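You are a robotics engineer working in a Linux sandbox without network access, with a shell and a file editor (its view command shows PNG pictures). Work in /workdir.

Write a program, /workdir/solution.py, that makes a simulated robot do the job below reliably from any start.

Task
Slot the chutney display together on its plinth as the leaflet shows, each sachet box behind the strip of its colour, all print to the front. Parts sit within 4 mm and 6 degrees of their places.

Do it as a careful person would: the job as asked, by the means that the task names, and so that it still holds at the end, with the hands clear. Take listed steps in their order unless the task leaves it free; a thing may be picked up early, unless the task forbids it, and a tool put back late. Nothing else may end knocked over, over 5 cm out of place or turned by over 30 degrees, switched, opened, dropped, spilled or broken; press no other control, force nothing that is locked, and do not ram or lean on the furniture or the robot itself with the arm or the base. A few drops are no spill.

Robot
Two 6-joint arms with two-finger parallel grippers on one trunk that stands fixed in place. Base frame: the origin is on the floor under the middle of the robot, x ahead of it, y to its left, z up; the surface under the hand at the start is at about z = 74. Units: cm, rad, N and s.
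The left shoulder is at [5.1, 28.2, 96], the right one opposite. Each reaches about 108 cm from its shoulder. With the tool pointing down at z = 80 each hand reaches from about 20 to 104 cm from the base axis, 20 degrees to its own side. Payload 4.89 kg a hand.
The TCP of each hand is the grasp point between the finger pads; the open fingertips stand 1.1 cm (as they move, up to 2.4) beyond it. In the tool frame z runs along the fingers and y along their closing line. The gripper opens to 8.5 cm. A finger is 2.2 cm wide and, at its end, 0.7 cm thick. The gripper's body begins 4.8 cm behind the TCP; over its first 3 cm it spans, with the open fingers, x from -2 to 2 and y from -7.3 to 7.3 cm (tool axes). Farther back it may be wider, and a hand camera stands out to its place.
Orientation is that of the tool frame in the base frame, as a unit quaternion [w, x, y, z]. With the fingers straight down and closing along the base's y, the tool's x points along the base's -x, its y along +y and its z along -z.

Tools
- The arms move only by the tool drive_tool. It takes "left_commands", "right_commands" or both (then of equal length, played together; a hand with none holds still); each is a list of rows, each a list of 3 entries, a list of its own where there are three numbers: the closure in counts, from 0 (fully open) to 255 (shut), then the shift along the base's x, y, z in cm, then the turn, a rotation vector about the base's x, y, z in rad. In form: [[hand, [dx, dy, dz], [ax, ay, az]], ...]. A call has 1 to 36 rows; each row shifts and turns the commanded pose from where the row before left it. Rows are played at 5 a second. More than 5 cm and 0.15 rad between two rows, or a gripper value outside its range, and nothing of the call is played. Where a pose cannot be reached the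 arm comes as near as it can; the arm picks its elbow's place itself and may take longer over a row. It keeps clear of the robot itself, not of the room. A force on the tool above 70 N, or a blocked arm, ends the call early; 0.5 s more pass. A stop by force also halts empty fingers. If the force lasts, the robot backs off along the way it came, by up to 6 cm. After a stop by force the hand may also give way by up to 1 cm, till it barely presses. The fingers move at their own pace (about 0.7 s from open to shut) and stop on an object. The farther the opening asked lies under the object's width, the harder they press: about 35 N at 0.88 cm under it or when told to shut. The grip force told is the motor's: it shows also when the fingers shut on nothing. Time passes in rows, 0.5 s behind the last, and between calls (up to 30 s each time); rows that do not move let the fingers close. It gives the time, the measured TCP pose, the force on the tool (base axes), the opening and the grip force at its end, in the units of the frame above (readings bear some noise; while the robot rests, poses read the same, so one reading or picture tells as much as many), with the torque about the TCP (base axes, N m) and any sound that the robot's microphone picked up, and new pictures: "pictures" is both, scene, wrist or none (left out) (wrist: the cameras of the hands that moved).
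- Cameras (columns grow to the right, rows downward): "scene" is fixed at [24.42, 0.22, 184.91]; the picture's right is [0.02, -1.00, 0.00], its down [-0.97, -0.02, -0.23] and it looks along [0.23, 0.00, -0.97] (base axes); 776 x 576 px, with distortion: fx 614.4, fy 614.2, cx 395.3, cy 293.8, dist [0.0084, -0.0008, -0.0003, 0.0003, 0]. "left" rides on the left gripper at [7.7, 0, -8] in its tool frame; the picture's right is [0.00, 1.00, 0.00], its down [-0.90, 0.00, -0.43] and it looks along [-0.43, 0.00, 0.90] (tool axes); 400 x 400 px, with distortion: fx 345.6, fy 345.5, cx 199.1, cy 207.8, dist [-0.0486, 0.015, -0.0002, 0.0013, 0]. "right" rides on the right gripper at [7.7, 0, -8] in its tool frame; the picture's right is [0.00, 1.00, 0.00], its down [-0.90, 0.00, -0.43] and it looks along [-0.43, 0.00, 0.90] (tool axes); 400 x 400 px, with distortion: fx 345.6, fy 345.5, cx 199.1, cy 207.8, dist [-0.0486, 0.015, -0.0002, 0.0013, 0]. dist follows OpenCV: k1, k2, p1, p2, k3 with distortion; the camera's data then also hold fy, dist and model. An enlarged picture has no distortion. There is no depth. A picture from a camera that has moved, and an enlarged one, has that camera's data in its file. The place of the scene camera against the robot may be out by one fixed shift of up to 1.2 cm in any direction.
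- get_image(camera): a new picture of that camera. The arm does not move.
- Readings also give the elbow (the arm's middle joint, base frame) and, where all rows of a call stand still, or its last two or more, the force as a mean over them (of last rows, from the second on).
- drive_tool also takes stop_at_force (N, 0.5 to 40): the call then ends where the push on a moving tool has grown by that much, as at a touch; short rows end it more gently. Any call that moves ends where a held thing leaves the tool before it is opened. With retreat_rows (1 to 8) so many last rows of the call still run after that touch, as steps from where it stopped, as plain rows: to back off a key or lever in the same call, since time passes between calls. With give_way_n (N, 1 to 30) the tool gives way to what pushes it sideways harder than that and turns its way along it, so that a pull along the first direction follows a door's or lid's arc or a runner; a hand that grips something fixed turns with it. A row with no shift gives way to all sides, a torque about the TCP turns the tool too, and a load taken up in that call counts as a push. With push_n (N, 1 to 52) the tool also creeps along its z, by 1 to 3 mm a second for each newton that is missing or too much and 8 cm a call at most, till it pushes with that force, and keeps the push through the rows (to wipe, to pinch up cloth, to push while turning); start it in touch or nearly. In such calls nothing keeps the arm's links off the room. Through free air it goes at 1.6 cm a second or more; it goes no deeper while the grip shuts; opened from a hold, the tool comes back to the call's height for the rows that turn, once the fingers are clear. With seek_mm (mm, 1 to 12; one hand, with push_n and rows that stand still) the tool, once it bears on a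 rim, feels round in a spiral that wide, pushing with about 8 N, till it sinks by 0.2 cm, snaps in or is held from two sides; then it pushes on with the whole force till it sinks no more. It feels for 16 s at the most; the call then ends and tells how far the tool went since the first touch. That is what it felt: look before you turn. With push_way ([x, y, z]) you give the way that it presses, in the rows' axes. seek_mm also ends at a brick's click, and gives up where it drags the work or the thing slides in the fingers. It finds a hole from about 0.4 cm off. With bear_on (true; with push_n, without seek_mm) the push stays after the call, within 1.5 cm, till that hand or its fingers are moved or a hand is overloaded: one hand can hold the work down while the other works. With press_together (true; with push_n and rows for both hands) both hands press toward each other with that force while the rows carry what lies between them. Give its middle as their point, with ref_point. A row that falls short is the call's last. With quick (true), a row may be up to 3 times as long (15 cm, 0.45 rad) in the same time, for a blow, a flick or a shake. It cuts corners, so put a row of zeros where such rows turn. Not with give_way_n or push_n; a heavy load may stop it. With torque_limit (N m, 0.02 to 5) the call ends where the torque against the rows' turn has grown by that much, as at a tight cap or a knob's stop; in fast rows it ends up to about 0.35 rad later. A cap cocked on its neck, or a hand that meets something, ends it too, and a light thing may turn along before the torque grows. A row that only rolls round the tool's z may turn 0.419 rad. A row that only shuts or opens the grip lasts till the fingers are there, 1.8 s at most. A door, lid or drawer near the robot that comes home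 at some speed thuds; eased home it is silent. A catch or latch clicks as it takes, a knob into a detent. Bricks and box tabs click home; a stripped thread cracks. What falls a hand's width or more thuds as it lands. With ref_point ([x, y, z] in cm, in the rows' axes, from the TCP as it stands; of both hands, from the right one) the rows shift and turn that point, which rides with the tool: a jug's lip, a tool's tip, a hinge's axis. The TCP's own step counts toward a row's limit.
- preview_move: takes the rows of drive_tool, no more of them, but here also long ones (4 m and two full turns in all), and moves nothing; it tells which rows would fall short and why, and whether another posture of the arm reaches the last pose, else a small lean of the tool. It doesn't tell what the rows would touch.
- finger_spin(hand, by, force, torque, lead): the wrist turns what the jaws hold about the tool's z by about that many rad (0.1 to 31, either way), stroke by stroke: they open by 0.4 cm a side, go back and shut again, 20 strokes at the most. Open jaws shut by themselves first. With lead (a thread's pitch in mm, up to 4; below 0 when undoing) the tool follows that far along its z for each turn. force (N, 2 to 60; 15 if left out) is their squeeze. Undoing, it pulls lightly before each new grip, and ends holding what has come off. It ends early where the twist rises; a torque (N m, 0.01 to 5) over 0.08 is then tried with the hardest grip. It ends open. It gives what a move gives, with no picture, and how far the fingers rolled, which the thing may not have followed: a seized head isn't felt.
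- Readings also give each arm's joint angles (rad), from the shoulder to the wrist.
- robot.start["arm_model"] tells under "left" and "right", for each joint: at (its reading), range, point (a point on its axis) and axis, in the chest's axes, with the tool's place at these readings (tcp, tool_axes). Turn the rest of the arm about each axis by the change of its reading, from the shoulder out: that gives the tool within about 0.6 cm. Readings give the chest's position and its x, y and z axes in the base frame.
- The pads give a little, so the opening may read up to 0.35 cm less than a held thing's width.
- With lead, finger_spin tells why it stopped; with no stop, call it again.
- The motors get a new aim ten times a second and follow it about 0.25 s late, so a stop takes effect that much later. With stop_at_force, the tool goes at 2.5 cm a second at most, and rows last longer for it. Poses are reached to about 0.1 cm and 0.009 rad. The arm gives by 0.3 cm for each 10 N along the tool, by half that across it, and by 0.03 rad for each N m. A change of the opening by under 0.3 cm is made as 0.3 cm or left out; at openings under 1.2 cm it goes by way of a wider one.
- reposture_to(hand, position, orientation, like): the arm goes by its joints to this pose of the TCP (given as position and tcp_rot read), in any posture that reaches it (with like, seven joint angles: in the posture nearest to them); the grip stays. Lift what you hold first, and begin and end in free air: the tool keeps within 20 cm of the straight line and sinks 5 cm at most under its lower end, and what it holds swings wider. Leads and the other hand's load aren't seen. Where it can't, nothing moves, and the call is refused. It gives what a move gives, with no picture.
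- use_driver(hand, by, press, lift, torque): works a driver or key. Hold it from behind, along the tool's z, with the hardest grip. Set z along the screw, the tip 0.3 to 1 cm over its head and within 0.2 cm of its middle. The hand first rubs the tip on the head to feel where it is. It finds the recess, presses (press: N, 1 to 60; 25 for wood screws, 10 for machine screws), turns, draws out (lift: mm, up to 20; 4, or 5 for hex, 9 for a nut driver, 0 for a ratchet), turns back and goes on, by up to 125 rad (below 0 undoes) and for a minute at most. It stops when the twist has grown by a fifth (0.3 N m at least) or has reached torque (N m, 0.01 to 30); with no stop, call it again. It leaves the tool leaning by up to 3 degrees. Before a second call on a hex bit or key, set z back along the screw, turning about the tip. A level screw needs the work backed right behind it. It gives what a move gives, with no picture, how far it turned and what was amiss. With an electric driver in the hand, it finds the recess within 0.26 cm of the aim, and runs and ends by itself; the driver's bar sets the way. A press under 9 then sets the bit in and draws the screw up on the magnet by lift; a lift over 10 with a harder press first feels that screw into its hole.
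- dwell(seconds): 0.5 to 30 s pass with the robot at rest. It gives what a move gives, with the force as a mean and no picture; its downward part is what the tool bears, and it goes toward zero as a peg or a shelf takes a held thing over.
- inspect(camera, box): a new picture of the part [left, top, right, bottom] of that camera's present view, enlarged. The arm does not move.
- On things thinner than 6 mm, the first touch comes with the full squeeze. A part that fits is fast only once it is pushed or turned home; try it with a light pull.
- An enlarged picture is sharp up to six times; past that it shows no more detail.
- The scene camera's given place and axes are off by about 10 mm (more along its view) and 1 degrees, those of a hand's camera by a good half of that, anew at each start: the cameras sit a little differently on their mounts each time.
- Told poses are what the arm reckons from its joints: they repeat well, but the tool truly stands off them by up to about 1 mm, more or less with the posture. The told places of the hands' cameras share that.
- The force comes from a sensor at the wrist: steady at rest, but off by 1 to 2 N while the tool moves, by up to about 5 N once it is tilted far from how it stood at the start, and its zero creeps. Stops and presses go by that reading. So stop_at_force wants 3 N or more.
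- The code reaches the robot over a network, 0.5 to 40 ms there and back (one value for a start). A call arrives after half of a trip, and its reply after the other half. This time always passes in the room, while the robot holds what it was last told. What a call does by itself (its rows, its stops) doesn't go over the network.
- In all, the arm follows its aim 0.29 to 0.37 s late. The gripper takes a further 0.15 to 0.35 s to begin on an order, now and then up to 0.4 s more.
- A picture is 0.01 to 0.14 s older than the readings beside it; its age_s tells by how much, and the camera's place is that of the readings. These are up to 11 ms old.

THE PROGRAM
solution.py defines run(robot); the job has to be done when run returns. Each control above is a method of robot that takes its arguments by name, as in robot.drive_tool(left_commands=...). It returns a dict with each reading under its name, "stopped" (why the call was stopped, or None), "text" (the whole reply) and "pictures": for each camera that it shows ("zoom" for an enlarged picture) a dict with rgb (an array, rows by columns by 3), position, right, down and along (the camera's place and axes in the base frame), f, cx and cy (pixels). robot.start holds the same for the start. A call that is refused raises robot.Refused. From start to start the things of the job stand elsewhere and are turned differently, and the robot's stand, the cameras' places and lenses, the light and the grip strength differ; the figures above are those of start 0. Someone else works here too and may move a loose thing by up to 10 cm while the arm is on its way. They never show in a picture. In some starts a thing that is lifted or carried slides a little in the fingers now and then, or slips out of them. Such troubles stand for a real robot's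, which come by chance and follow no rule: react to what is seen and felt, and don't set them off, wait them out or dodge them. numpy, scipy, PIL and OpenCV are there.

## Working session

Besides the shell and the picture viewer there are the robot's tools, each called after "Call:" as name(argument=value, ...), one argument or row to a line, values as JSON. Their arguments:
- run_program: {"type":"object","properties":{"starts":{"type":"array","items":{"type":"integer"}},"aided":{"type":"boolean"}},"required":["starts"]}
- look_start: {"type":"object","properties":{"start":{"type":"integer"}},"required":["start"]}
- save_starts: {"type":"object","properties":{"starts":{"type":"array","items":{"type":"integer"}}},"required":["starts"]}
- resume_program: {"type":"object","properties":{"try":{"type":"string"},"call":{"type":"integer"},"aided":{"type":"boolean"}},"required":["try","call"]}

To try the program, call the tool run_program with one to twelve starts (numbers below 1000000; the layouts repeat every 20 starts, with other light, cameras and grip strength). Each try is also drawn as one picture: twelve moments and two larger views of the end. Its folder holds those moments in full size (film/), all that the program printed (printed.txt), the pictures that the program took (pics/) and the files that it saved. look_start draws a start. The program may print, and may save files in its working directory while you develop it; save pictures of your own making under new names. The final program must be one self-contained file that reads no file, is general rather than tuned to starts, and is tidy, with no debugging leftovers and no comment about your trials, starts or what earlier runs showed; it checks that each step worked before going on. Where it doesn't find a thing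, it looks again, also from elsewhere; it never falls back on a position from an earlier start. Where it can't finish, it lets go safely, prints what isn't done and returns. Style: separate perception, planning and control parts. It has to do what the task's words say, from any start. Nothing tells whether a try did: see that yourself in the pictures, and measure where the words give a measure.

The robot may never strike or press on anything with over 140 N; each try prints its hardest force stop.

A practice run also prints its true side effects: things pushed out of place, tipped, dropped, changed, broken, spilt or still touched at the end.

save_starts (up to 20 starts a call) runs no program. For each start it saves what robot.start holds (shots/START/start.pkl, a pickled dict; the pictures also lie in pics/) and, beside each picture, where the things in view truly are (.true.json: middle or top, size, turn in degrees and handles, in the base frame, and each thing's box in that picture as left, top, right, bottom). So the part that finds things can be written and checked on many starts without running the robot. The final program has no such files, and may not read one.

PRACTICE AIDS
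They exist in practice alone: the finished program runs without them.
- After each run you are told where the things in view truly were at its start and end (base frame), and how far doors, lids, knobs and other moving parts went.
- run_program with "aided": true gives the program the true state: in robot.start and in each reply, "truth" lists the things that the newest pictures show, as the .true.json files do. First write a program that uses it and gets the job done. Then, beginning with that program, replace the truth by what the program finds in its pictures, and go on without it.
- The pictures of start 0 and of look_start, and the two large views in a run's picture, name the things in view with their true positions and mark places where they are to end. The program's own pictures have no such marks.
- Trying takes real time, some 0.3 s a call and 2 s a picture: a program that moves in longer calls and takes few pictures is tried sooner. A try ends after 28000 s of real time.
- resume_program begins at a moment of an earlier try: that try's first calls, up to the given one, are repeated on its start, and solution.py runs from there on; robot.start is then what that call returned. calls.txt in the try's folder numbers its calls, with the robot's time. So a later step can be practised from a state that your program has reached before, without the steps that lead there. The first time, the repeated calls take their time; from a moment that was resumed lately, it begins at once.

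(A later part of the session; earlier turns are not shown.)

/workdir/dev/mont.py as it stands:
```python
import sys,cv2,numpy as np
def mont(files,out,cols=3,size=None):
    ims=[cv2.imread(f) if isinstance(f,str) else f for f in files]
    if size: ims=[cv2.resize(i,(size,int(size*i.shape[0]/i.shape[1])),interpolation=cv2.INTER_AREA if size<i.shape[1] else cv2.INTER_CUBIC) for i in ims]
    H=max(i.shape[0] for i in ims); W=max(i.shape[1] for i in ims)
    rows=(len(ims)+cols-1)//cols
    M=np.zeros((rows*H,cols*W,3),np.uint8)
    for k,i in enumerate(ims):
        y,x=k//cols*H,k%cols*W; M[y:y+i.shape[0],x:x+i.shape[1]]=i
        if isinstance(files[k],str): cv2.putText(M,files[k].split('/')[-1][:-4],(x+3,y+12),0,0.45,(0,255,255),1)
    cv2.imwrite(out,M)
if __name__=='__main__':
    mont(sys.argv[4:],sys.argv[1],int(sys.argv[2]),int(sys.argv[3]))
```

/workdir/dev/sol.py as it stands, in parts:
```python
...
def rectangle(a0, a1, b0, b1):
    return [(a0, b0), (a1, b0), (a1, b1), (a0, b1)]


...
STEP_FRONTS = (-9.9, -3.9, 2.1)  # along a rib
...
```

```bash
cd /workdir && ls && ls src dev && cat build.sh && cat src/00_head.py src/10_geometry.py src/20_kit.py
```

```text
build.sh
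dev
pics
runs
shots
solution.py
src
start0
dev:
cal1.py
explore_base.py
geo1.py
mont.py
rect.py
sol.py
util.py

src:
00_head.py
10_geometry.py
20_kit.py
30_perception.py
#!/bin/bash
cd /workdir; cat src/[0-9]*.py > ${1:-dev/sol.py}
"""Slots the chutney display together on its plinth.

The file has these parts:
  geometry    rigid transforms and extruded solids
  kit         the shapes of the parts, and their places as the leaflet shows them
  perception  finding parts in the hand cameras' pictures and fitting their edges
  planning    grasps, viewpoints and routes
  control     the two arms
  job         the leaflet's steps, each of them checked

Lengths are in cm, angles in rad and forces in N. A pose is a 4 x 4 matrix.
"""
import itertools

import cv2
import numpy as np
from scipy.spatial.transform import Rotation


# ======================================================================================
# Geometry
# ======================================================================================

UP = np.array([0.0, 0.0, 1.0])


def unit(vector):
    return np.asarray(vector, float) / np.linalg.norm(vector)


def wrap(angle):
    return (angle + np.pi) % (2 * np.pi) - np.pi


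def pose(position=(0, 0, 0), turn=(0, 0, 0)):
    """The pose with this position and this rotation vector."""
    T = np.eye(4)
    T[:3, :3] = Rotation.from_rotvec(turn).as_matrix()
    T[:3, 3] = position
    return T


def pose_from_axes(position, x, y, z):
    T = np.eye(4)
    T[:3] = np.column_stack([x, y, z, position])
    return T


def upright(x, y, z, yaw=0.0):
    return pose((x, y, z), (0, 0, yaw))


def inverse(T):
    inv = np.eye(4)
    inv[:3, :3] = T[:3, :3].T
    inv[:3, 3] = -T[:3, :3].T @ T[:3, 3]
    return inv


def apply(T, points):
    return np.asarray(points, float) @ T[:3, :3].T + T[:3, 3]


def turn_of(T):
    return Rotation.from_matrix(T[:3, :3]).as_rotvec()


def yaw_of(T):
    return np.arctan2(T[1, 0], T[0, 0])


def shifted(T, shift):
    """The pose moved along the base's axes."""
    return pose(shift) @ T


def raised(T, height):
    return shifted(T, height * UP)


def difference(A, B):
    """Shift and turn that lead from pose A to pose B, in A's axes."""
    D = inverse(A) @ B
    return np.r_[D[:3, 3], turn_of(D)]


def rectangle(a0, a1, b0, b1):
    return [(a0, b0), (a1, b0), (a1, b1), (a0, b1)]


class Prism:
    """A flat outline with holes, extruded along one axis from low to high.

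    The outline's two coordinates are the other two axes, in their order.
    """

    CELL = 0.04

    def __init__(self, outline, axis, low, high, holes=()):
        self.axis, self.low, self.high = axis, low, high
        self.plane = [k for k in range(3) if k != axis]
        self.rings = [self._wound(outline, 1)] + [self._wound(hole, -1) for hole in holes]
        self.origin = self.rings[0].min(0)
        self.lower = self._lift(self.origin, low)
        self.upper = self._lift(self.rings[0].max(0), high)
        cells = [np.round((ring - self.origin) / self.CELL).astype(np.int32) for ring in self.rings]
        mask = np.zeros(cells[0].max(0)[::-1] + 1, np.uint8)
        cv2.fillPoly(mask, cells, 1)
        self.mask = cv2.erode(mask, np.ones((5, 5), np.uint8), borderValue=0).astype(bool)

    @staticmethod
    def _wound(ring, sense):
        ring = np.array(ring, float)
        area = cv2.contourArea(ring.astype(np.float32), oriented=True)
        return ring if area * sense > 0 else ring[::-1]

    def _lift(self, flat, level):
        point = np.zeros(3)
        point[self.plane] = flat
        point[self.axis] = level
        return point

    def edges(self):
        """Yields each edge's two ends and the outward normals of the faces that meet there."""
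        cap = self._lift((0, 0), 1)
        for ring in self.rings:
            sides = np.roll(ring, -1, axis=0) - ring
            normals = [self._lift(unit((b, -a)), 0) for a, b in sides]
            for k, (corner, side) in enumerate(zip(ring, sides)):
                for level, normal in ((self.low, -cap), (self.high, cap)):
                    yield self._lift(corner, level), self._lift(corner + side, level), normal, normals[k]
                yield self._lift(corner, self.low), self._lift(corner, self.high), normals[k - 1], normals[k]

    def hides(self, points, eye):
        """For each point, whether the solid lies between it and the eye."""
        rays = eye - points
        rays[np.abs(rays) < 1e-9] = 1e-9
        t0 = (self.lower + self.CELL - points) / rays
        t1 = (self.upper - self.CELL - points) / rays
        enter = np.maximum(np.minimum(t0, t1).max(1), 0)
        leave = np.minimum(np.maximum(t0, t1).min(1), 1)
        hidden = leave > enter
        if hidden.any():
            t = enter[hidden, None] + (leave - enter)[hidden, None] * np.linspace(0, 1, 24)
            along = points[hidden, None] + t[..., None] * rays[hidden, None]
            cells = np.round((along[..., self.plane] - self.origin) / self.CELL).astype(int)
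            hidden[hidden] = self.mask[cells[..., 1], cells[..., 0]].any(1)
        return hidden


class Shape:
    """Prisms, with points strung along their edges; marks are further edges on their faces."""

    def __init__(self, prisms, spacing=0.5, marks=()):
        self.prisms = prisms
        self.lower = np.min([prism.lower for prism in prisms], axis=0)
        self.upper = np.max([prism.upper for prism in prisms], axis=0)
        self.centre = (self.lower + self.upper) / 2
        self.corners = np.array(list(itertools.product(*zip(self.lower, self.upper))))
        rows = []
        for a, b, first, second in itertools.chain(marks, *(prism.edges() for prism in prisms)):
            length = np.linalg.norm(b - a)
            if length > 0.3:
                count = max(1, round(length / spacing))
                for k in range(count):
                    rows.append((a + (b - a) * (k + 0.5) / count, (b - a) / length, first, second))
        self.points, self.tangents, self.first, self.second = np.array(rows).transpose(1, 0, 2)

    def hides(self, points, eye):
        return np.any([prism.hides(points, eye) for prism in self.prisms], axis=0)


def block(x, y, z):
    """A cuboid, given by its ranges along the three axes."""
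    return Prism(rectangle(*x, *y), 2, *z)


# ======================================================================================
# The kit
# ======================================================================================
# A part's frame has its origin in the middle of its foot, x along its length and z up.
# Print faces -y. So in the plinth's frame x runs to the onlooker's right and y to the back.

BOARD = 0.5                      # thickness of ribs, treads, strips and header
PLINTH_TOP = 2.5
GROOVE_FLOOR = 0.5
RIB_PLACES = (-7.5, 0.0, 7.5)    # along the plinth's x
STEP_FRONTS = (-9.9, -3.9, 2.1)  # along a rib
STEP_HEIGHTS = (5.9, 10.4, 14.9)
NOTCH_BEHIND, NOTCH_DEPTH = 0.9, 1.5
TAB_BEHIND = 3.6
POST_MIDDLE, POST_TOP, POST_NOTCH_DEPTH = 9.0, 18.9, 2.0
STRIP_SLOT, HEADER_SLOT = 2.2, 2.0
FLAG_HOLE = (12.0, -6.3)


def notch(middle, level, depth):
    """A stretch of outline with a notch whose mouth is chamfered; depth is signed."""
    half, bevel = 0.3, 0.12
    inner = level + np.sign(depth) * bevel
    return [(middle - half - bevel, level), (middle - half, inner), (middle - half, level + depth),
            (middle + half, level + depth), (middle + half, inner), (middle + half + bevel, level)]


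def rib_shape():
    outline = [(9.9, 0), (-9.9, 0)]
    for front, height in zip(STEP_FRONTS, STEP_HEIGHTS):
        tab = front + TAB_BEHIND
        outline += [(front, height)] + notch(front + NOTCH_BEHIND, height, -NOTCH_DEPTH)
        outline += [(tab - 0.9, height), (tab - 0.9, height + 0.35), (tab - 0.75, height + 0.5),
                    (tab + 0.75, height + 0.5), (tab + 0.9, height + 0.35), (tab + 0.9, height),
                    (front + 6, height)]
    outline += [(8.1, POST_TOP)] + notch(POST_MIDDLE, POST_TOP, -POST_NOTCH_DEPTH) + [(9.9, POST_TOP)]
    return Shape([Prism(outline, 1, -BOARD / 2, BOARD / 2)])


def slotted_shape(height, slot, corner=0.0):
    outline = [(-10.5, 0)] + [p for x in RIB_PLACES for p in notch(x, 0, slot)] + [(10.5, 0)]
    if corner:
        outline += [(10.5, height - corner), (10.5 - corner, height),
                    (corner - 10.5, height), (-10.5, height - corner)]
    else:
        outline += [(10.5, height), (-10.5, height)]
    return Shape([Prism(outline, 1, -BOARD / 2, BOARD / 2)])


def tread_shape():
    holes = [rectangle(x - 0.33, x + 0.33, -0.98, 0.98) for x in RIB_PLACES]
    return Shape([Prism(rectangle(-10, 10, -2.3, 2.3), 2, 0, BOARD, holes)])


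def plinth_shape():
    x, y = FLAG_HOLE
    mouths = [rectangle(g - 0.36, g + 0.36, -10.0, 10.0) for g in RIB_PLACES]
    mouths.append(rectangle(x - 0.52, x + 0.52, y - 0.52, y + 0.52))
    level = PLINTH_TOP - 0.03
    marks = [(np.r_[ring[k - 1], level], np.r_[ring[k], level], UP, UP) for ring in mouths for k in range(4)]
    return Shape([block((-13.5, 13.5), (-10.8, 10.8), (0, PLINTH_TOP))], spacing=0.7, marks=marks)


def flag_shape():
    angles = np.arange(24) * np.pi / 12
    radii = np.where(np.arange(24) % 2, 2.7, 3.4)
    star = np.column_stack([radii * np.sin(angles), 18.0 + radii * np.cos(angles)])
    return Shape([Prism(star, 1, -0.7, -0.4), block((-0.4, 0.4), (-0.4, 0.4), (0, 18.5))])


PLINTH = plinth_shape()
RIB = rib_shape()
TREAD = tread_shape()
STRIP = slotted_shape(6.0, STRIP_SLOT)
HEADER = slotted_shape(13.0, HEADER_SLOT, corner=1.5)
BOX = Shape([block((-7.5, 7.5), (-1.4, 1.4), (0, 5.6))])
FLAG = flag_shape()
```

```bash
cd /workdir && cat src/30_perception.py && cat dev/util.py dev/explore_base.py dev/cal1.py
```

```text
# ======================================================================================
# Perception
# ======================================================================================

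class Joint:
    """One link in a chain of poses. With a spread (3 shifts, 3 turns) a fit may change it."""

    def __init__(self, T, spread=None):
        self.T, self.prior = T.copy(), T.copy()
        self.spread = None if spread is None else np.maximum(np.array(spread, float), 1e-5)


def chain_pose(chain):
    T = np.eye(4)
    for joint in chain:
        T = T @ joint.T
    return T


class Body:
    """A shape of one colour at the end of a chain of poses."""

    def __init__(self, shape, colour, *chain):
        self.shape, self.colour, self.chain = shape, colour, chain

    @property
    def pose(self):
        return chain_pose(self.chain)


class View:
    """A picture of a hand camera. Its chain is the told pose and the error of the mount."""

    def __init__(self, picture, mount, screens=(), tint=(1, 1, 1)):
        self.focal = np.array([picture["f"], picture.get("fy", picture["f"])])
        self.middle = np.array([picture["cx"], picture["cy"]])
        self.distortion = np.array(picture.get("dist", np.zeros(5)), float)
        told = pose_from_axes(*(picture[key] for key in ("position", "right", "down", "along")))
        self.chain = (Joint(pose(told[:3, 3], turn_of(told))), mount)
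        self.screens = list(screens)
        self.image = cv2.GaussianBlur(picture["rgb"].astype(np.float32), (0, 0), 0.6) / np.float32(tint)
        self.size = np.array(self.image.shape[1::-1])
        self._cache = {}

    @property
    def pose(self):
        return chain_pose(self.chain)

    def project(self, points):
        """Pixels of points in the base frame; those far out of view land outside the picture."""
        local = apply(inverse(self.pose), points)
        flat = np.clip(local[..., :2] / np.maximum(local[..., 2:], 0.1), -1.2, 1.2)
        x, y = flat[..., 0], flat[..., 1]
        k1, k2, p1, p2, k3 = self.distortion
        r2 = x * x + y * y
        gain = 1 + r2 * (k1 + r2 * (k2 + r2 * k3))
        bent = np.stack([x * gain + 2 * p1 * x * y + p2 * (r2 + 2 * x * x),
                         y * gain + 2 * p2 * x * y + p1 * (r2 + 2 * y * y)], axis=-1)
        return self.middle + self.focal * bent

    def frames(self, pixels, margin=3):
        return np.all((pixels > margin) & (pixels < self.size - 1 - margin), axis=-1)

    def sees(self, points, bodies=()):
        """Which points are in the picture with neither a gripper nor one of the bodies before them."""
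        seen = self.frames(self.project(points))
        for body in list(bodies) + self.screens:
            if seen.any():
                back = inverse(body.pose)
                seen[seen] = ~body.shape.hides(apply(back, points[seen]), apply(back, self.pose[:3, 3]))
        return seen

    def likeness(self, colour):
        """How well each pixel fits the colour, from 0 to 1."""
        if colour not in self._cache:
            self._cache[colour] = colour_likeness(self.image, colour)
        return self._cache[colour]


def colour_likeness(image, colour):
    return np.ones(image.shape[:2], np.float32)


def sample(image, pixels):
    """The image's values at an array (rows, columns, 2) of pixels."""
    pixels = pixels.astype(np.float32)
    return cv2.remap(image, pixels[..., 0], pixels[..., 1], cv2.INTER_CUBIC, borderMode=cv2.BORDER_REPLICATE)


class Matches:
    """A body's visible edge points in one view, each paired with an edge found in the picture."""

    STEP = 0.5

    def __init__(self, view, body, scene, reach):
        self.view, self.body = view, body
        shape, T = body.shape, body.pose
        points = apply(T, shape.points)
        to_eye = apply(inverse(T), view.pose[:3, 3]) - shape.points
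        to_eye /= np.linalg.norm(to_eye, axis=1, keepdims=True)
        facing = np.column_stack([(normal * to_eye).sum(1) for normal in (shape.first, shape.second)])
        keep = (facing.max(1) > 0) & (np.abs((shape.tangents * to_eye).sum(1)) < 0.96)
        # A crease beside a face seen edge-on cannot be told from the outline next to it.
        sliver = 1.5 * np.linalg.norm(points - view.pose[:3, 3], axis=1) / view.focal[0] / BOARD
        keep &= (facing.min(1) <= 0) | (facing.min(1) > sliver)
        keep[keep] = view.sees(points[keep], [body] + [other for other in scene if other is not body])
        self.count = int(keep.sum())
        self.local = shape.points[keep]
        self.found = np.zeros(self.count, bool)
        self.pixels = view.project(points[keep])
        along = view.project(apply(T, self.local + 0.05 * shape.tangents[keep])) - self.pixels
        along /= np.maximum(np.linalg.norm(along, axis=1, keepdims=True), 1e-9)
        self.normals = along[:, ::-1] * (1, -1)
        if self.count:
            self._find_edges(along, reach)

    def _find_edges(self, along, reach):
        offsets = np.arange(-reach - 1.5, reach + 1.6, self.STEP)
        line = self.pixels[:, None] + offsets[:, None] * self.normals[:, None]
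        profile = np.mean([sample(self.view.image, line + k * along[:, None]) for k in (-1.2, 0, 1.2)], axis=0)
        slope = np.linalg.norm(profile[:, 4:] - profile[:, :-4], axis=2)
        slope /= profile.mean(axis=(1, 2))[:, None] + 30
        likeness = self.view.likeness(self.body.colour)
        beside = np.max([sample(likeness, line[:, 3:-3] + k * self.normals[:, None]) for k in (-2, 2)], axis=0)
        before, peak, after = slope[:, :-2], slope[:, 1:-1], slope[:, 2:]
        offsets = offsets[3:-3]
        merit = np.where((peak >= before) & (peak > after) & (peak > MIN_CONTRAST) & (beside > 0.2),
                         peak / (peak + 0.2) * np.exp(-(offsets / reach) ** 2), 0)
        best = merit.argmax(1)
        at = np.arange(self.count), best
        self.found = merit[at] > 0
        bend = np.minimum(before[at] - 2 * peak[at] + after[at], -1e-9)
        offset = offsets[best] + self.STEP * np.clip((before[at] - after[at]) / (2 * bend), -0.5, 0.5)
        self.pixels = self.pixels + offset[:, None] * self.normals
        self.trust = np.where(self.found, peak[at] / (peak[at] + 0.1), 0)

    def misfit(self, points=None):
        """How many pixels each edge point lies off its edge."""
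        points = apply(self.body.pose, self.local) if points is None else points
        return ((self.view.project(points) - self.pixels) * self.normals).sum(1)

    @property
    def hits(self):
        return int((self.found & (np.abs(self.misfit()) < 1.0)).sum())

    def equations(self, columns, scale):
        """Normal equations for the free joints, with outliers weighed down."""
        points = apply(self.body.pose, self.local)
        misfit = self.misfit(points)
        slope = np.column_stack([(self.misfit(points + 0.01 * e) - misfit) / 0.01 for e in np.eye(3)])
        J = np.zeros((self.count, 6 * len(columns)))
        for chain, sign in ((self.body.chain, 1), (self.view.chain, -1)):
            for k, joint in enumerate(chain):
                if joint in columns:
                    F = chain_pose(chain[:k + 1])
                    turning = np.cross(points - F[:3, 3], slope)
                    J[:, columns[joint]] += sign * np.hstack([slope @ F[:3, :3], turning @ F[:3, :3]])
        weight = self.trust / (1 + (misfit / scale) ** 2) ** 2 / PIXEL_NOISE ** 2
        return J.T @ (J * weight[:, None]), J.T @ (misfit * weight)


MIN_CONTRAST = 0.06
PIXEL_NOISE = 0.8


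def fit(views, bodies, scene=(), reaches=(4, 3, 2, 2)):
    """Moves all free joints so that the bodies' edges lie on those in the views.

    The scene holds further bodies that may hide them. Returns the last matches.
    """
    chains = [thing.chain for thing in list(views) + list(bodies)]
    free = dict.fromkeys(joint for chain in chains for joint in chain if joint.spread is not None)
    columns = {joint: slice(6 * k, 6 * k + 6) for k, joint in enumerate(free)}
    scene = list(dict.fromkeys(list(bodies) + list(scene)))
    for reach in reaches:
        matches = [Matches(view, body, scene, reach) for view in views for body in bodies]
        for _ in range(3):
            H = np.diag(np.concatenate([joint.spread ** -2 for joint in free]))
            g = H @ np.concatenate([difference(joint.prior, joint.T) for joint in free])
            for match in matches:
                if match.count:
                    dH, dg = match.equations(columns, 0.6 * reach)
                    H, g = H + dH, g + dg
            step = -np.linalg.solve(H, g)
            for joint, column in columns.items():
                joint.T = joint.T @ pose(*step[column].reshape(2, 3))
    return matches


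def support(matches, body):
    """The share of the body's visible edge points that lie on edges, and their number."""
    own = [match for match in matches if match.body is body]
    hits = sum(match.hits for match in own)
    return hits / max(1, sum(match.count for match in own)), hits
import sys,pickle,json,glob,time; sys.path.insert(0,'/workdir/dev')
import numpy as np, cv2
np.set_printoptions(precision=2,suppress=True,linewidth=170)
import sol
from sol import *
from mont import mont
D2R=np.pi/180
def load(f): return pickle.load(open(f,'rb'))
def toolpose(p,h):
    pos,q,_=p[h+'_pose']; return pose(pos,Rotation.from_quat([q[1],q[2],q[3],q[0]]).as_rotvec())
def overlay(view,matches,s=2):
    im=np.clip(view.image*min(2.0,120/view.image.mean()),0,255).astype(np.uint8)[:,:,::-1]
    im=cv2.resize(im,None,fx=s,fy=s,interpolation=cv2.INTER_CUBIC)
    for m in matches:
        if m.view is not view or not m.count: continue
        px=view.project(apply(m.body.pose,m.local)); ok=m.found&(abs(m.misfit())<1)
        for p,o in zip(px,ok):
            c=tuple(np.round(((p+0.5)*s-0.5)*4).astype(int)); cv2.circle(im,c,4 if s>1 else 2,(0,255,0) if o else (0,0,255),-1,cv2.LINE_AA,2)
    return im
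def rectify(view,T,axes,ur,vr,level,s=100,lines=None):
    u=np.arange(ur[0],ur[1],1/s); v=np.arange(vr[1],vr[0],-1/s)
    P=np.zeros((len(v),len(u),3)); P[...,axes[0]]=u[None]; P[...,axes[1]]=v[:,None]; P[...,3-sum(axes)]=level
    im=sample(view.image,view.project(apply(T,P))); im=np.clip(im*min(2.5,130/im.mean()),0,255).astype(np.uint8)[:,:,::-1].copy()
    for a in np.arange(np.ceil(ur[0]*2)/2,ur[1],0.5):
        for b in np.arange(np.ceil(vr[0]*2)/2,vr[1],0.5): cv2.circle(im,(int(round((a-ur[0])*s)),int(round((vr[1]-b)*s))),1,(255,255,0),-1)
        if a%1==0: cv2.putText(im,'%d'%a,(int((a-ur[0])*s)-5,24),0,0.4,(255,255,0))
    for b in np.arange(np.ceil(vr[0]),vr[1]): cv2.putText(im,'%d'%b,(2,int((vr[1]-b)*s)+4),0,0.4,(255,255,0))
    for ring in lines or []:
        q=np.c_[(ring[:,0]-ur[0])*s,(vr[1]-ring[:,1])*s]; cv2.polylines(im,[np.round(q*4).astype(np.int32)],True,(0,0,255),1,cv2.LINE_AA,2)
    return im
import numpy as np, cv2, pickle, time
from scipy.spatial.transform import Rotation as Rot
def R_of(q): return Rot.from_quat([q[1],q[2],q[3],q[0]])
D=R_of([0,0,1,0])
def Rz(d): return Rot.from_euler('z',d,degrees=True)
CP=np.array([7.7,0,-8.]); _a=np.array([-0.4308,0,0.9025]); _a/=np.linalg.norm(_a); _r=np.array([0,1.,0]); CR=np.c_[_r,np.cross(_a,_r),_a]
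def unit(v): v=np.array(v,float); return v/np.linalg.norm(v)
class X:
    def __init__(s,robot):
        s.rb=robot; s.r=robot.start; s.g={'left':0,'right':0}; s.n=0
    def pose(s,h): return np.array(s.r[h+'_position']),R_of(s.r[h+'_tcp_rot'])
    def save(s,name,p,h=None):
        p=dict(p)
        for k in ('left','right'):
            p[k+'_pose']=(s.r[k+'_position'],s.r[k+'_tcp_rot'],s.r[k+'_joint angles'])
        p['cam']=h
        cv2.imwrite(name+'.png',p['rgb'][:,:,::-1]); pickle.dump(p,open(name+'.pkl','wb'))
    def go(s,h,p,R=None,g=None,step=4,**k):
        if g is not None: s.g[h]=g
        p0,R0=s.pose(h)
        if R is None: R=R0
        d=np.array(p)-p0; w=(R*R0.inv()).as_rotvec()
        n=int(max(1,np.ceil(np.linalg.norm(d)/step),np.ceil(np.linalg.norm(w)/0.14)))
        rows=[[s.g[h],list(d/n),list(w/n)]]*n+[[s.g[h],[0,0,0],[0,0,0]]]*2
        while rows:
            s.r=s.rb.drive_tool(**{h+'_commands':rows[:36]},**k); rows=rows[36:]
            if s.r['stopped']: print('STOP',s.r['stopped']); break
        p1,R1=s.pose(h)
        print(h,'t',s.r['time'],'at',p1,'err',np.round(p1-p,2),np.round((R1*R.inv()).as_rotvec(),3),'F',s.r[h+'_contact_force'],'T',s.r[h+'_wrist_torque'],'w',s.r[h+'_width'],s.r[h+'_grip_force'])
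        return s.r
    def grip(s,h,g,n=3):
        s.g[h]=g
        s.r=s.rb.drive_tool(**{h+'_commands':[[g,[0,0,0],[0,0,0]]]*n})
        print(h,'grip',g,s.r[h+'_width'],s.r[h+'_grip_force'],s.r[h+'_contact_force'],s.r[h+'_position'])
    def look(s,h,cp,target,down):
        a=unit(np.array(target)-cp); d=np.array(down,float); d=unit(d-a*(d@a)); r=np.cross(d,a)
        R=Rot.from_matrix(np.c_[r,d,a]@CR.T)
        return s.go(h,np.array(cp)-R.apply(CP),R)
    def pic(s,name,h):
        r=s.rb.get_image(camera=h); p=r['pictures'][h]; s.save(name,p,h); return p
    def zoom(s,name,h,box):
        r=s.rb.inspect(camera=h,box=[int(b) for b in box]); p=r['pictures']['zoom']; s.save(name,p,h); return p
    def zoom_at(s,name,h,full,pt,half):
        d=np.array(pt)-full['position']; z=d@full['along']
        u=full['cx']+full['f']*(d@full['right'])/z; v=full['cy']+full['f']*(d@full['down'])/z
        H,W=full['rgb'].shape[:2]
        u=np.clip(u,half,W-half); v=np.clip(v,half,H-half)
        return s.zoom(name,h,[u-half,v-half,u+half,v+half])
from util import *
def cal(s,h,fs=1.0,slack=(0.04,0.0008)):
    d=f'/workdir/runs/006_start{s}/'; tr=[t for t in json.load(open(d+'truth.json')) if 'plinth' in t['name']][0]
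    M=Joint(np.eye(4),[.8,.8,1.5,.02,.02,.02]); T=upright(*tr['centre'][:2],74,tr['yaw']*D2R)
    ps=[load(d+n+'.pkl') for n in [f's{h}1']+[f'c{h}{i}' for i in range(4)]]
    vs=[View(p,M) for p in ps]
    for v in vs: v.focal=v.focal*fs
    b=Body(PLINTH,None,Joint(T,[.1,.1,.01,1e-5,1e-5,.01]))
    fit(vs,[b],reaches=(20,16,12,8,6,4,3))
    b.chain[0].spread=np.array([2,2,2,.0005,.0005,.1])
    m=fit(vs,[b],reaches=(3,2))
    r0=np.concatenate([x.misfit()[x.found] for x in m])
    for v in vs: v.chain[0].spread=np.array([slack[0]]*3+[slack[1]]*3)
    m=fit(vs,[b],reaches=(3,2,2))
    r=np.concatenate([x.misfit()[x.found] for x in m])
    dm=difference(np.eye(4),M.T); db=difference(T,b.pose)
    print(s,h,fs,'mount',dm[:3],dm[3:]/D2R,'plinth',db[:3],'%.2f'%(db[5]/D2R),'mad %.3f %.3f'%(np.median(abs(r0)),np.median(abs(r))),'%.2f'%support(m,b)[0])
    return vs,m,b,M
if __name__=='__main__':
    for fs in (0.98,0.99,1,1.01,1.02): cal(0,'R',fs)
    for s in range(12):
        for h in 'LR': cal(s,h)
```

```bash
cd /workdir && ls runs runs/006_start0 && cat dev/mont.py && python3 dev/mont.py /tmp/m.png 3 400 runs/006_start0/s[LR][012].png && cat runs/006_start0/truth.json | head -c 3000
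```

```text
runs:
002_start0
003_start0
004_start0
005_start0
006_start0
006_start1
006_start10
006_start11
006_start2
006_start3
006_start4
006_start5
006_start6
006_start7
006_start8
006_start9

runs/006_start0:
cL0.pkl
cL0.png
cL1.pkl
cL1.png
cL2.pkl
cL2.png
cL3.pkl
cL3.png
cR0.pkl
cR0.png
cR1.pkl
cR1.png
cR2.pkl
cR2.png
cR3.pkl
cR3.png
calls.txt
film
film.png
pics
printed.txt
sL0.pkl
sL0.png
sL1.pkl
sL1.png
sL2.pkl
sL2.png
sR0.pkl
sR0.png
sR1.pkl
sR1.png
sR2.pkl
sR2.png
solution.py
truth.json
import sys,cv2,numpy as np
def mont(files,out,cols=3,size=None):
    ims=[cv2.imread(f) if isinstance(f,str) else f for f in files]
    if size: ims=[cv2.resize(i,(size,int(size*i.shape[0]/i.shape[1])),interpolation=cv2.INTER_AREA if size<i.shape[1] else cv2.INTER_CUBIC) for i in ims]
    H=max(i.shape[0] for i in ims); W=max(i.shape[1] for i in ims)
    rows=(len(ims)+cols-1)//cols
    M=np.zeros((rows*H,cols*W,3),np.uint8)
    for k,i in enumerate(ims):
        y,x=k//cols*H,k%cols*W; M[y:y+i.shape[0],x:x+i.shape[1]]=i
        if isinstance(files[k],str): cv2.putText(M,files[k].split('/')[-1][:-4],(x+3,y+12),0,0.45,(0,255,255),1)
    cv2.imwrite(out,M)
if __name__=='__main__':
    mont(sys.argv[4:],sys.argv[1],int(sys.argv[2]),int(sys.argv[3]))
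[{"name": "display plinth", "centre": [53.8, 4.0, 75.2], "size": [27.0, 21.6, 2.5], "yaw": -91.0, "tilt": 0, "foot_top_z": [74.0, 76.5]}, {"name": "stepped rib", "centre": [62.3, 39.2, 84.0], "size": [19.8, 0.5, 18.9], "yaw": -80.0, "tilt": 0, "foot_top_z": [74.6, 93.5]}, {"name": "stepped rib", "centre": [67.2, 40.1, 84.0], "size": [19.8, 0.5, 18.9], "yaw": -80.0, "tilt": 0, "foot_top_z": [74.6, 93.5]}, {"name": "stepped rib", "centre": [72.1, 40.9, 84.0], "size": [19.8, 0.5, 18.9], "yaw": -80.0, "tilt": 0, "foot_top_z": [74.6, 93.5]}, {"name": "display tread", "centre": [36.8, -25.5, 75.6], "size": [20.0, 4.6, 0.5], "yaw": -93.0, "tilt": 0, "foot_top_z": [75.4, 75.9]}, {"name": "orange front strip", "centre": [47.5, 36.5, 77.6], "size": [21.0, 0.5, 6.0], "yaw": -80.0, "tilt": 0, "foot_top_z": [74.6, 80.6]}, {"name": "mango sachet box", "centre": [63.1, -20.5, 76.8], "size": [15.0, 2.8, 5.6], "yaw": -91.0, "tilt": 0, "foot_top_z": [74.0, 79.6]}, {"name": "display tread", "centre": [45.1, -25.8, 75.6], "size": [20.0, 4.6, 0.5], "yaw": -93.0, "tilt": 0, "foot_top_z": [75.4, 75.9]}, {"name": "green front strip", "centre": [52.4, 37.4, 77.6], "size": [21.0, 0.5, 6.0], "yaw": -80.0, "tilt": 0, "foot_top_z": [74.6, 80.6]}, {"name": "mint sachet box", "centre": [38.5, 1.6, 76.8], "size": [15.0, 2.8, 5.6], "yaw": -94.0, "tilt": 0, "foot_top_z": [74.0, 79.6]}, {"name": "display tread", "centre": [53.3, -26.2, 75.6], "size": [20.0, 4.6, 0.5], "yaw": -93.0, "tilt": 0, "foot_top_z": [75.4, 75.9]}, {"name": "purple front strip", "centre": [42.6, 35.6, 77.6], "size": [21.0, 0.5, 6.0], "yaw": -80.0, "tilt": 0, "foot_top_z": [74.6, 80.6]}, {"name": "date sachet box", "centre": [67.5, -22.0, 76.8], "size": [15.0, 2.8, 5.6], "yaw": -90.0, "tilt": 0, "foot_top_z": [74.0, 79.6]}, {"name":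 "red header board", "centre": [57.3, 38.3, 81.1], "size": [21.0, 0.5, 13.0], "yaw": -80.0, "tilt": 0, "foot_top_z": [74.6, 87.6]}, {"name": "star flag", "centre": [60.8, -35.6, 85.2], "size": [6.8, 1.1, 21.4], "yaw": -88.0, "tilt": 3, "foot_top_z": [74.5, 95.9]}, {"name": "leaflet", "centre": [79.4, -18.0, 87.3], "size": [42.0, 19.3, 26.5], "yaw": -90.0, "tilt": 0, "foot_top_z": [74.0, 100.5]}, {"name": "coriander sauce bottle", "centre": [46.2, -49.2, 84.2], "size": [4.7, 4.7, 19.6], "yaw": -55.0, "tilt": 0, "foot_top_z": [74.4, 94.0]}, {"name": "tread rest", "centre": [45.1, -25.8, 74.7], "size": [10.2, 23.0, 1.4], "yaw": -93.0, "tilt": 0, "foot_top_z": [74.0, 75.4]}, {"name": "board stand", "centre": [57.3, 38.3, 75.0], "size": [23.0, 33.0, 2.0], "yaw": -80.0, "tilt": 0, "foot_top_z": [74.0, 76.0]}, {"name": "coriander sauce bottle", "centre": [53.8, -49.2, 84.2], "size": [4.7, 4.7, 19.6], "yaw": -140.0, "tilt": 0, "foot_top_z": [74.4, 94.0]}]
```

View /tmp/m.png

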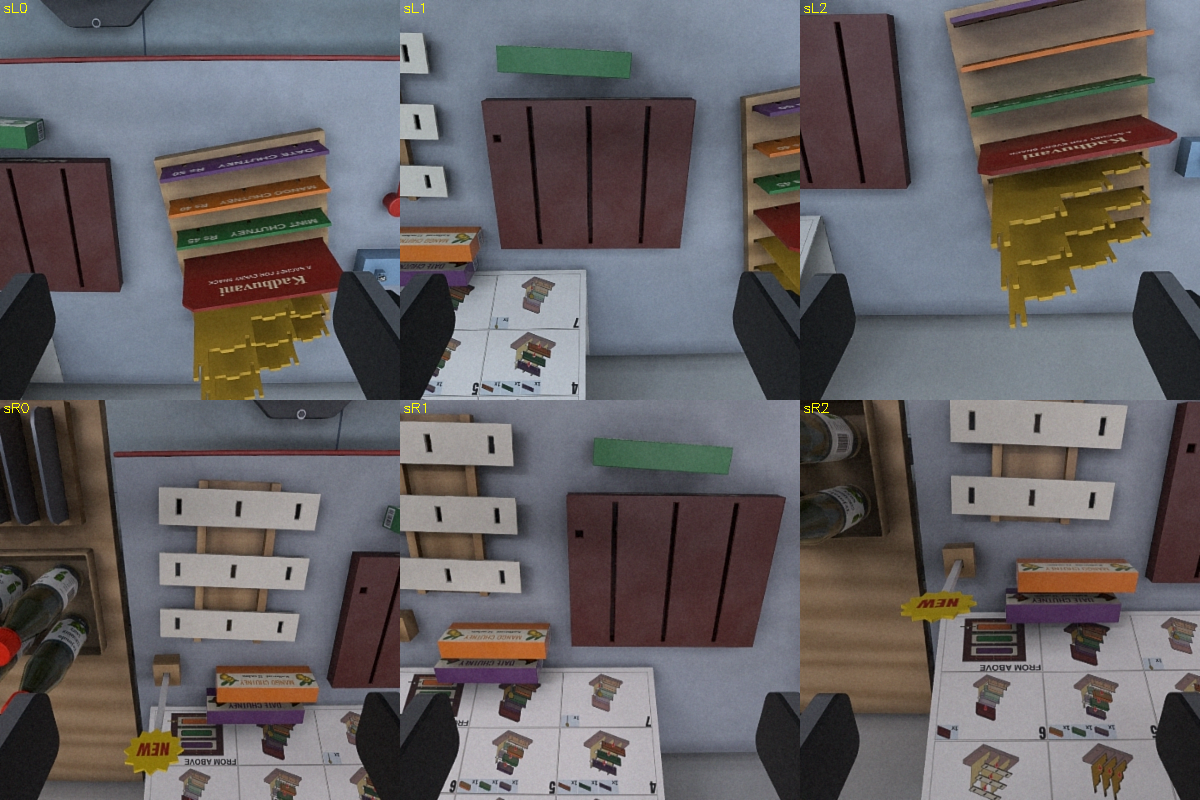

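View /workdir/start0/pics/000_scene.png

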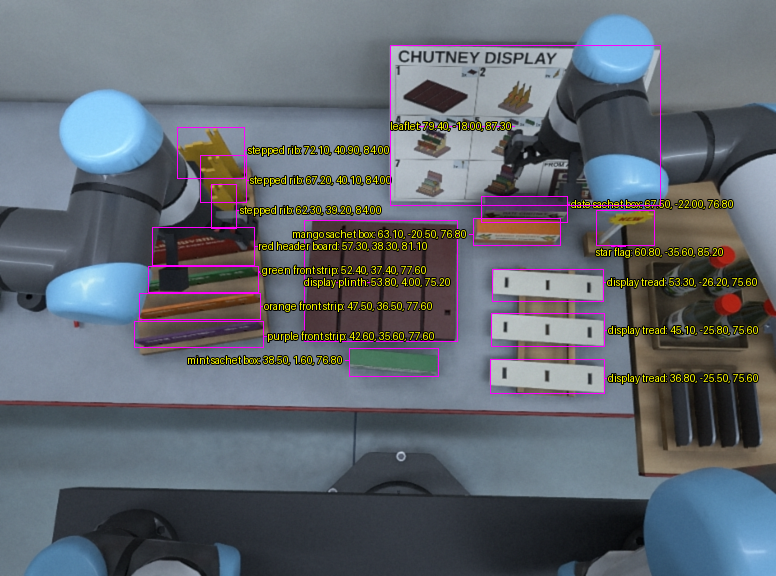

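```bash
cd /workdir && ls runs/002_start0 runs/003_start0 runs/004_start0 runs/005_start0 | grep -v pkl | tr '\n' ' ' && python3 dev/mont.py /tmp/m.png 3 450 runs/002_start0/leaf11.png runs/002_start0/leaf12.png runs/002_start0/leaf20.png runs/002_start0/leaf21.png runs/002_start0/leaf22.png runs/005_start0/leaf_z.png
```

```text
runs/002_start0: calls.txt film film.png leaf00.png leaf01.png leaf02.png leaf10.png leaf11.png leaf12.png leaf20.png leaf21.png leaf22.png lw.png pics printed.txt s0.png solution.py  runs/003_start0: calls.txt film film.png fl.png fl_0.png fl_1.png pics pl.png pl_0.png pl_1.png pl_2.png pl_3.png pl_full.png pl_z.png printed.txt rf.png rf_z.png rib_above.png rk.png rk_z.png solution.py tr.png tr_0.png tr_z.png  runs/004_start0: at.png calls.txt film film.png held.png held2.png in.png over.png pics pre.png printed.txt rib.png rib_0.png rib_1.png rib_2.png rib_3.png rib_4.png rib_5.png rib_6.png rib_7.png rib_z.png ribb.png ribb_0.png ribb_1.png ribb_z.png scene.png scene2.png solution.py  runs/005_start0: calls.txt film film.png flag.png flag_0.png flag_1.png gr0.png gr120.png gr150.png gr170.png gr200.png gr240.png gr255.png gr80.png grs.png grsz.png grz0.png grz120.png grz150.png grz170.png grz200.png grz240.png grz255.png grz80.png head.png head_0.png head_1.png head_2.png head_3.png head_z.png headb.png hheld.png leaf.png leaf_z.png pics printed.txt sheld.png solution.py strip.png strip_0.png strip_1.png strip_2.png strip_z.png stripb.png stripb_0.png stripb_z.png 
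```

View /tmp/m.png

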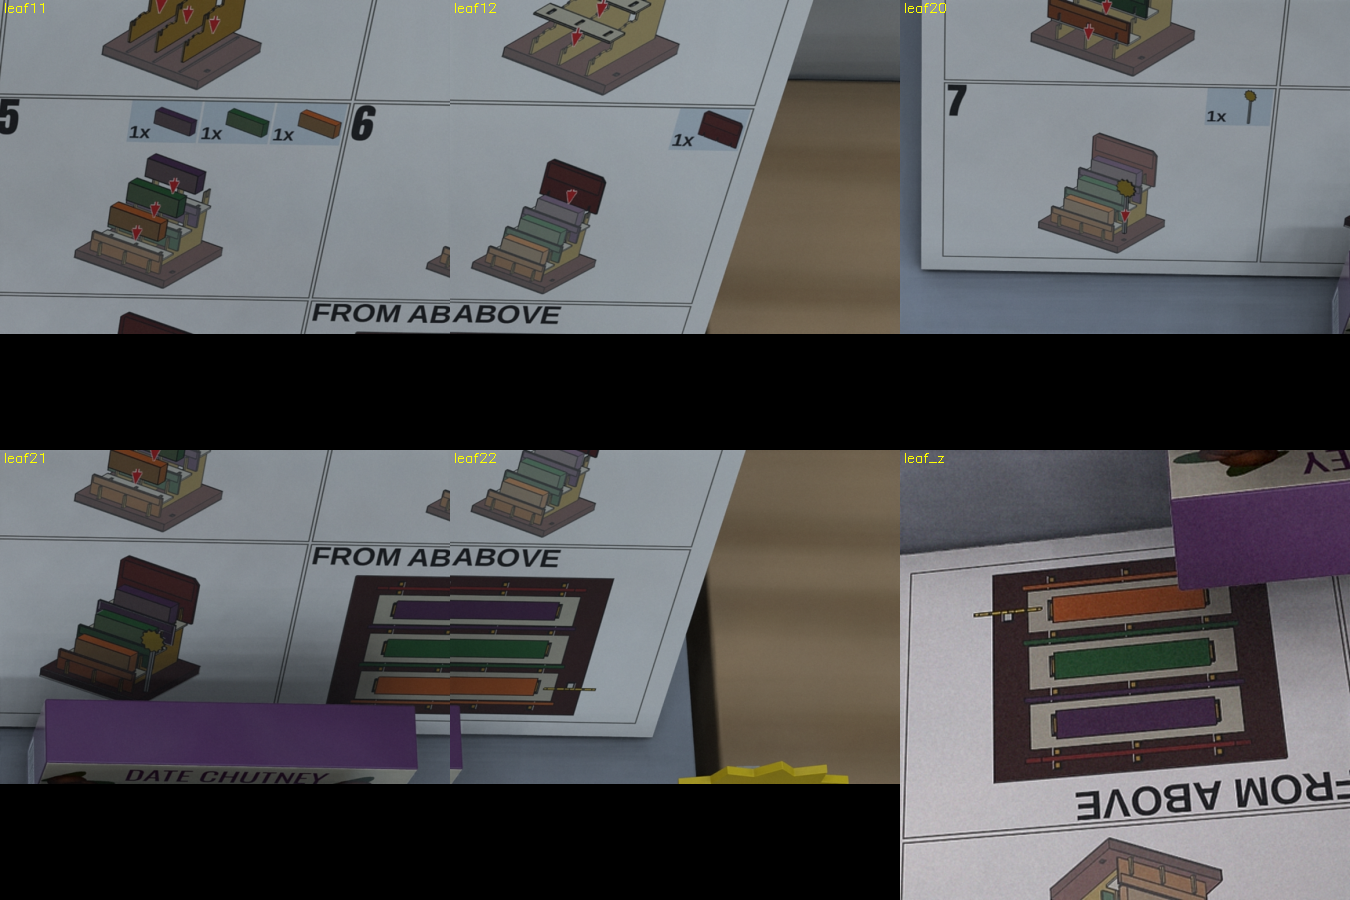

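```bash
cd /workdir && cat > /tmp/r.py <<'E'
import sys; sys.path.insert(0,'/workdir/dev')
from util import *
im=cv2.imread('runs/005_start0/leaf_z.png')
# corners in 450 px montage -> 400 px
k=400/450
g=cv2.cvtColor(im,cv2.COLOR_BGR2GRAY)
# back-right (onlooker), back-left, front-right ; front-left hidden
p=np.array([[994-900,782-450],[1287-900,758-450],[993-900,574-450]])*k
c=cv2.cornerSubPix(g,p.astype(np.float32).reshape(-1,1,2),(4,4),(-1,-1),(3,30,0.01)).reshape(-1,2); print(p,c)
# fourth: use line fit
dark=(g<90).astype(np.uint8)
def line(pts): 
    v=cv2.fitLine(np.float32(pts),cv2.DIST_HUBER,0,0.01,0.01).ravel(); return np.cross([v[2],v[3],1],[v[2]+v[0],v[3]+v[1],1])
def sub(prof):
    d=np.abs(np.diff(prof.astype(float))); i=d.argmax(); w=d[max(i-1,0):i+2]; return i+0.5+ (w[-1]-w[0])/w.sum()
L=line([(325+sub(g[y,325:360]),y) for y in range(150,265,3)])
F=line([(x,85+sub(g[85:115,x])) for x in range(90,235,3)])
q=np.cross(L,F); q=q[:2]/q[2]; print(q)
s=40
src=np.float32([c[0],c[1],c[2],q]); dst=np.float32([[13.5,10.8],[-13.5,10.8],[13.5,-10.8],[-13.5,-10.8]])
to=lambda a:np.float32((a*[1,-1]+[16,12])*s)
H=cv2.getPerspectiveTransform(src,to(dst)); o=cv2.warpPerspective(im,H,(32*s,24*s),flags=cv2.INTER_CUBIC)
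o=np.clip(o*1.5,0,255).astype(np.uint8)
def rect(x0,x1,y0,y1): cv2.polylines(o,[np.round(to(np.array(rectangle(x0,x1,y0,y1)))).astype(np.int32)],True,(255,255,0),1)
for f in STEP_FRONTS:
    rect(-10,10,f+3.6-2.3,f+3.6+2.3); rect(-7.5,7.5,f+3.6-1.4,f+3.6+1.4); rect(-10.5,10.5,f+.65,f+1.15)
rect(11.6,12.4,-6.7,-5.9); rect(8.6,15.4,-7,-6.7)
cv2.imwrite('/tmp/m.png',o)
E
python3 /tmp/r.py
```

```text
[[ 83.56 295.11]
 [344.   273.78]
 [ 82.67 110.22]] [[ 82.69 295.9 ]
 [344.31 273.51]
 [ 81.52 110.95]]
[321.31  86.44]
```

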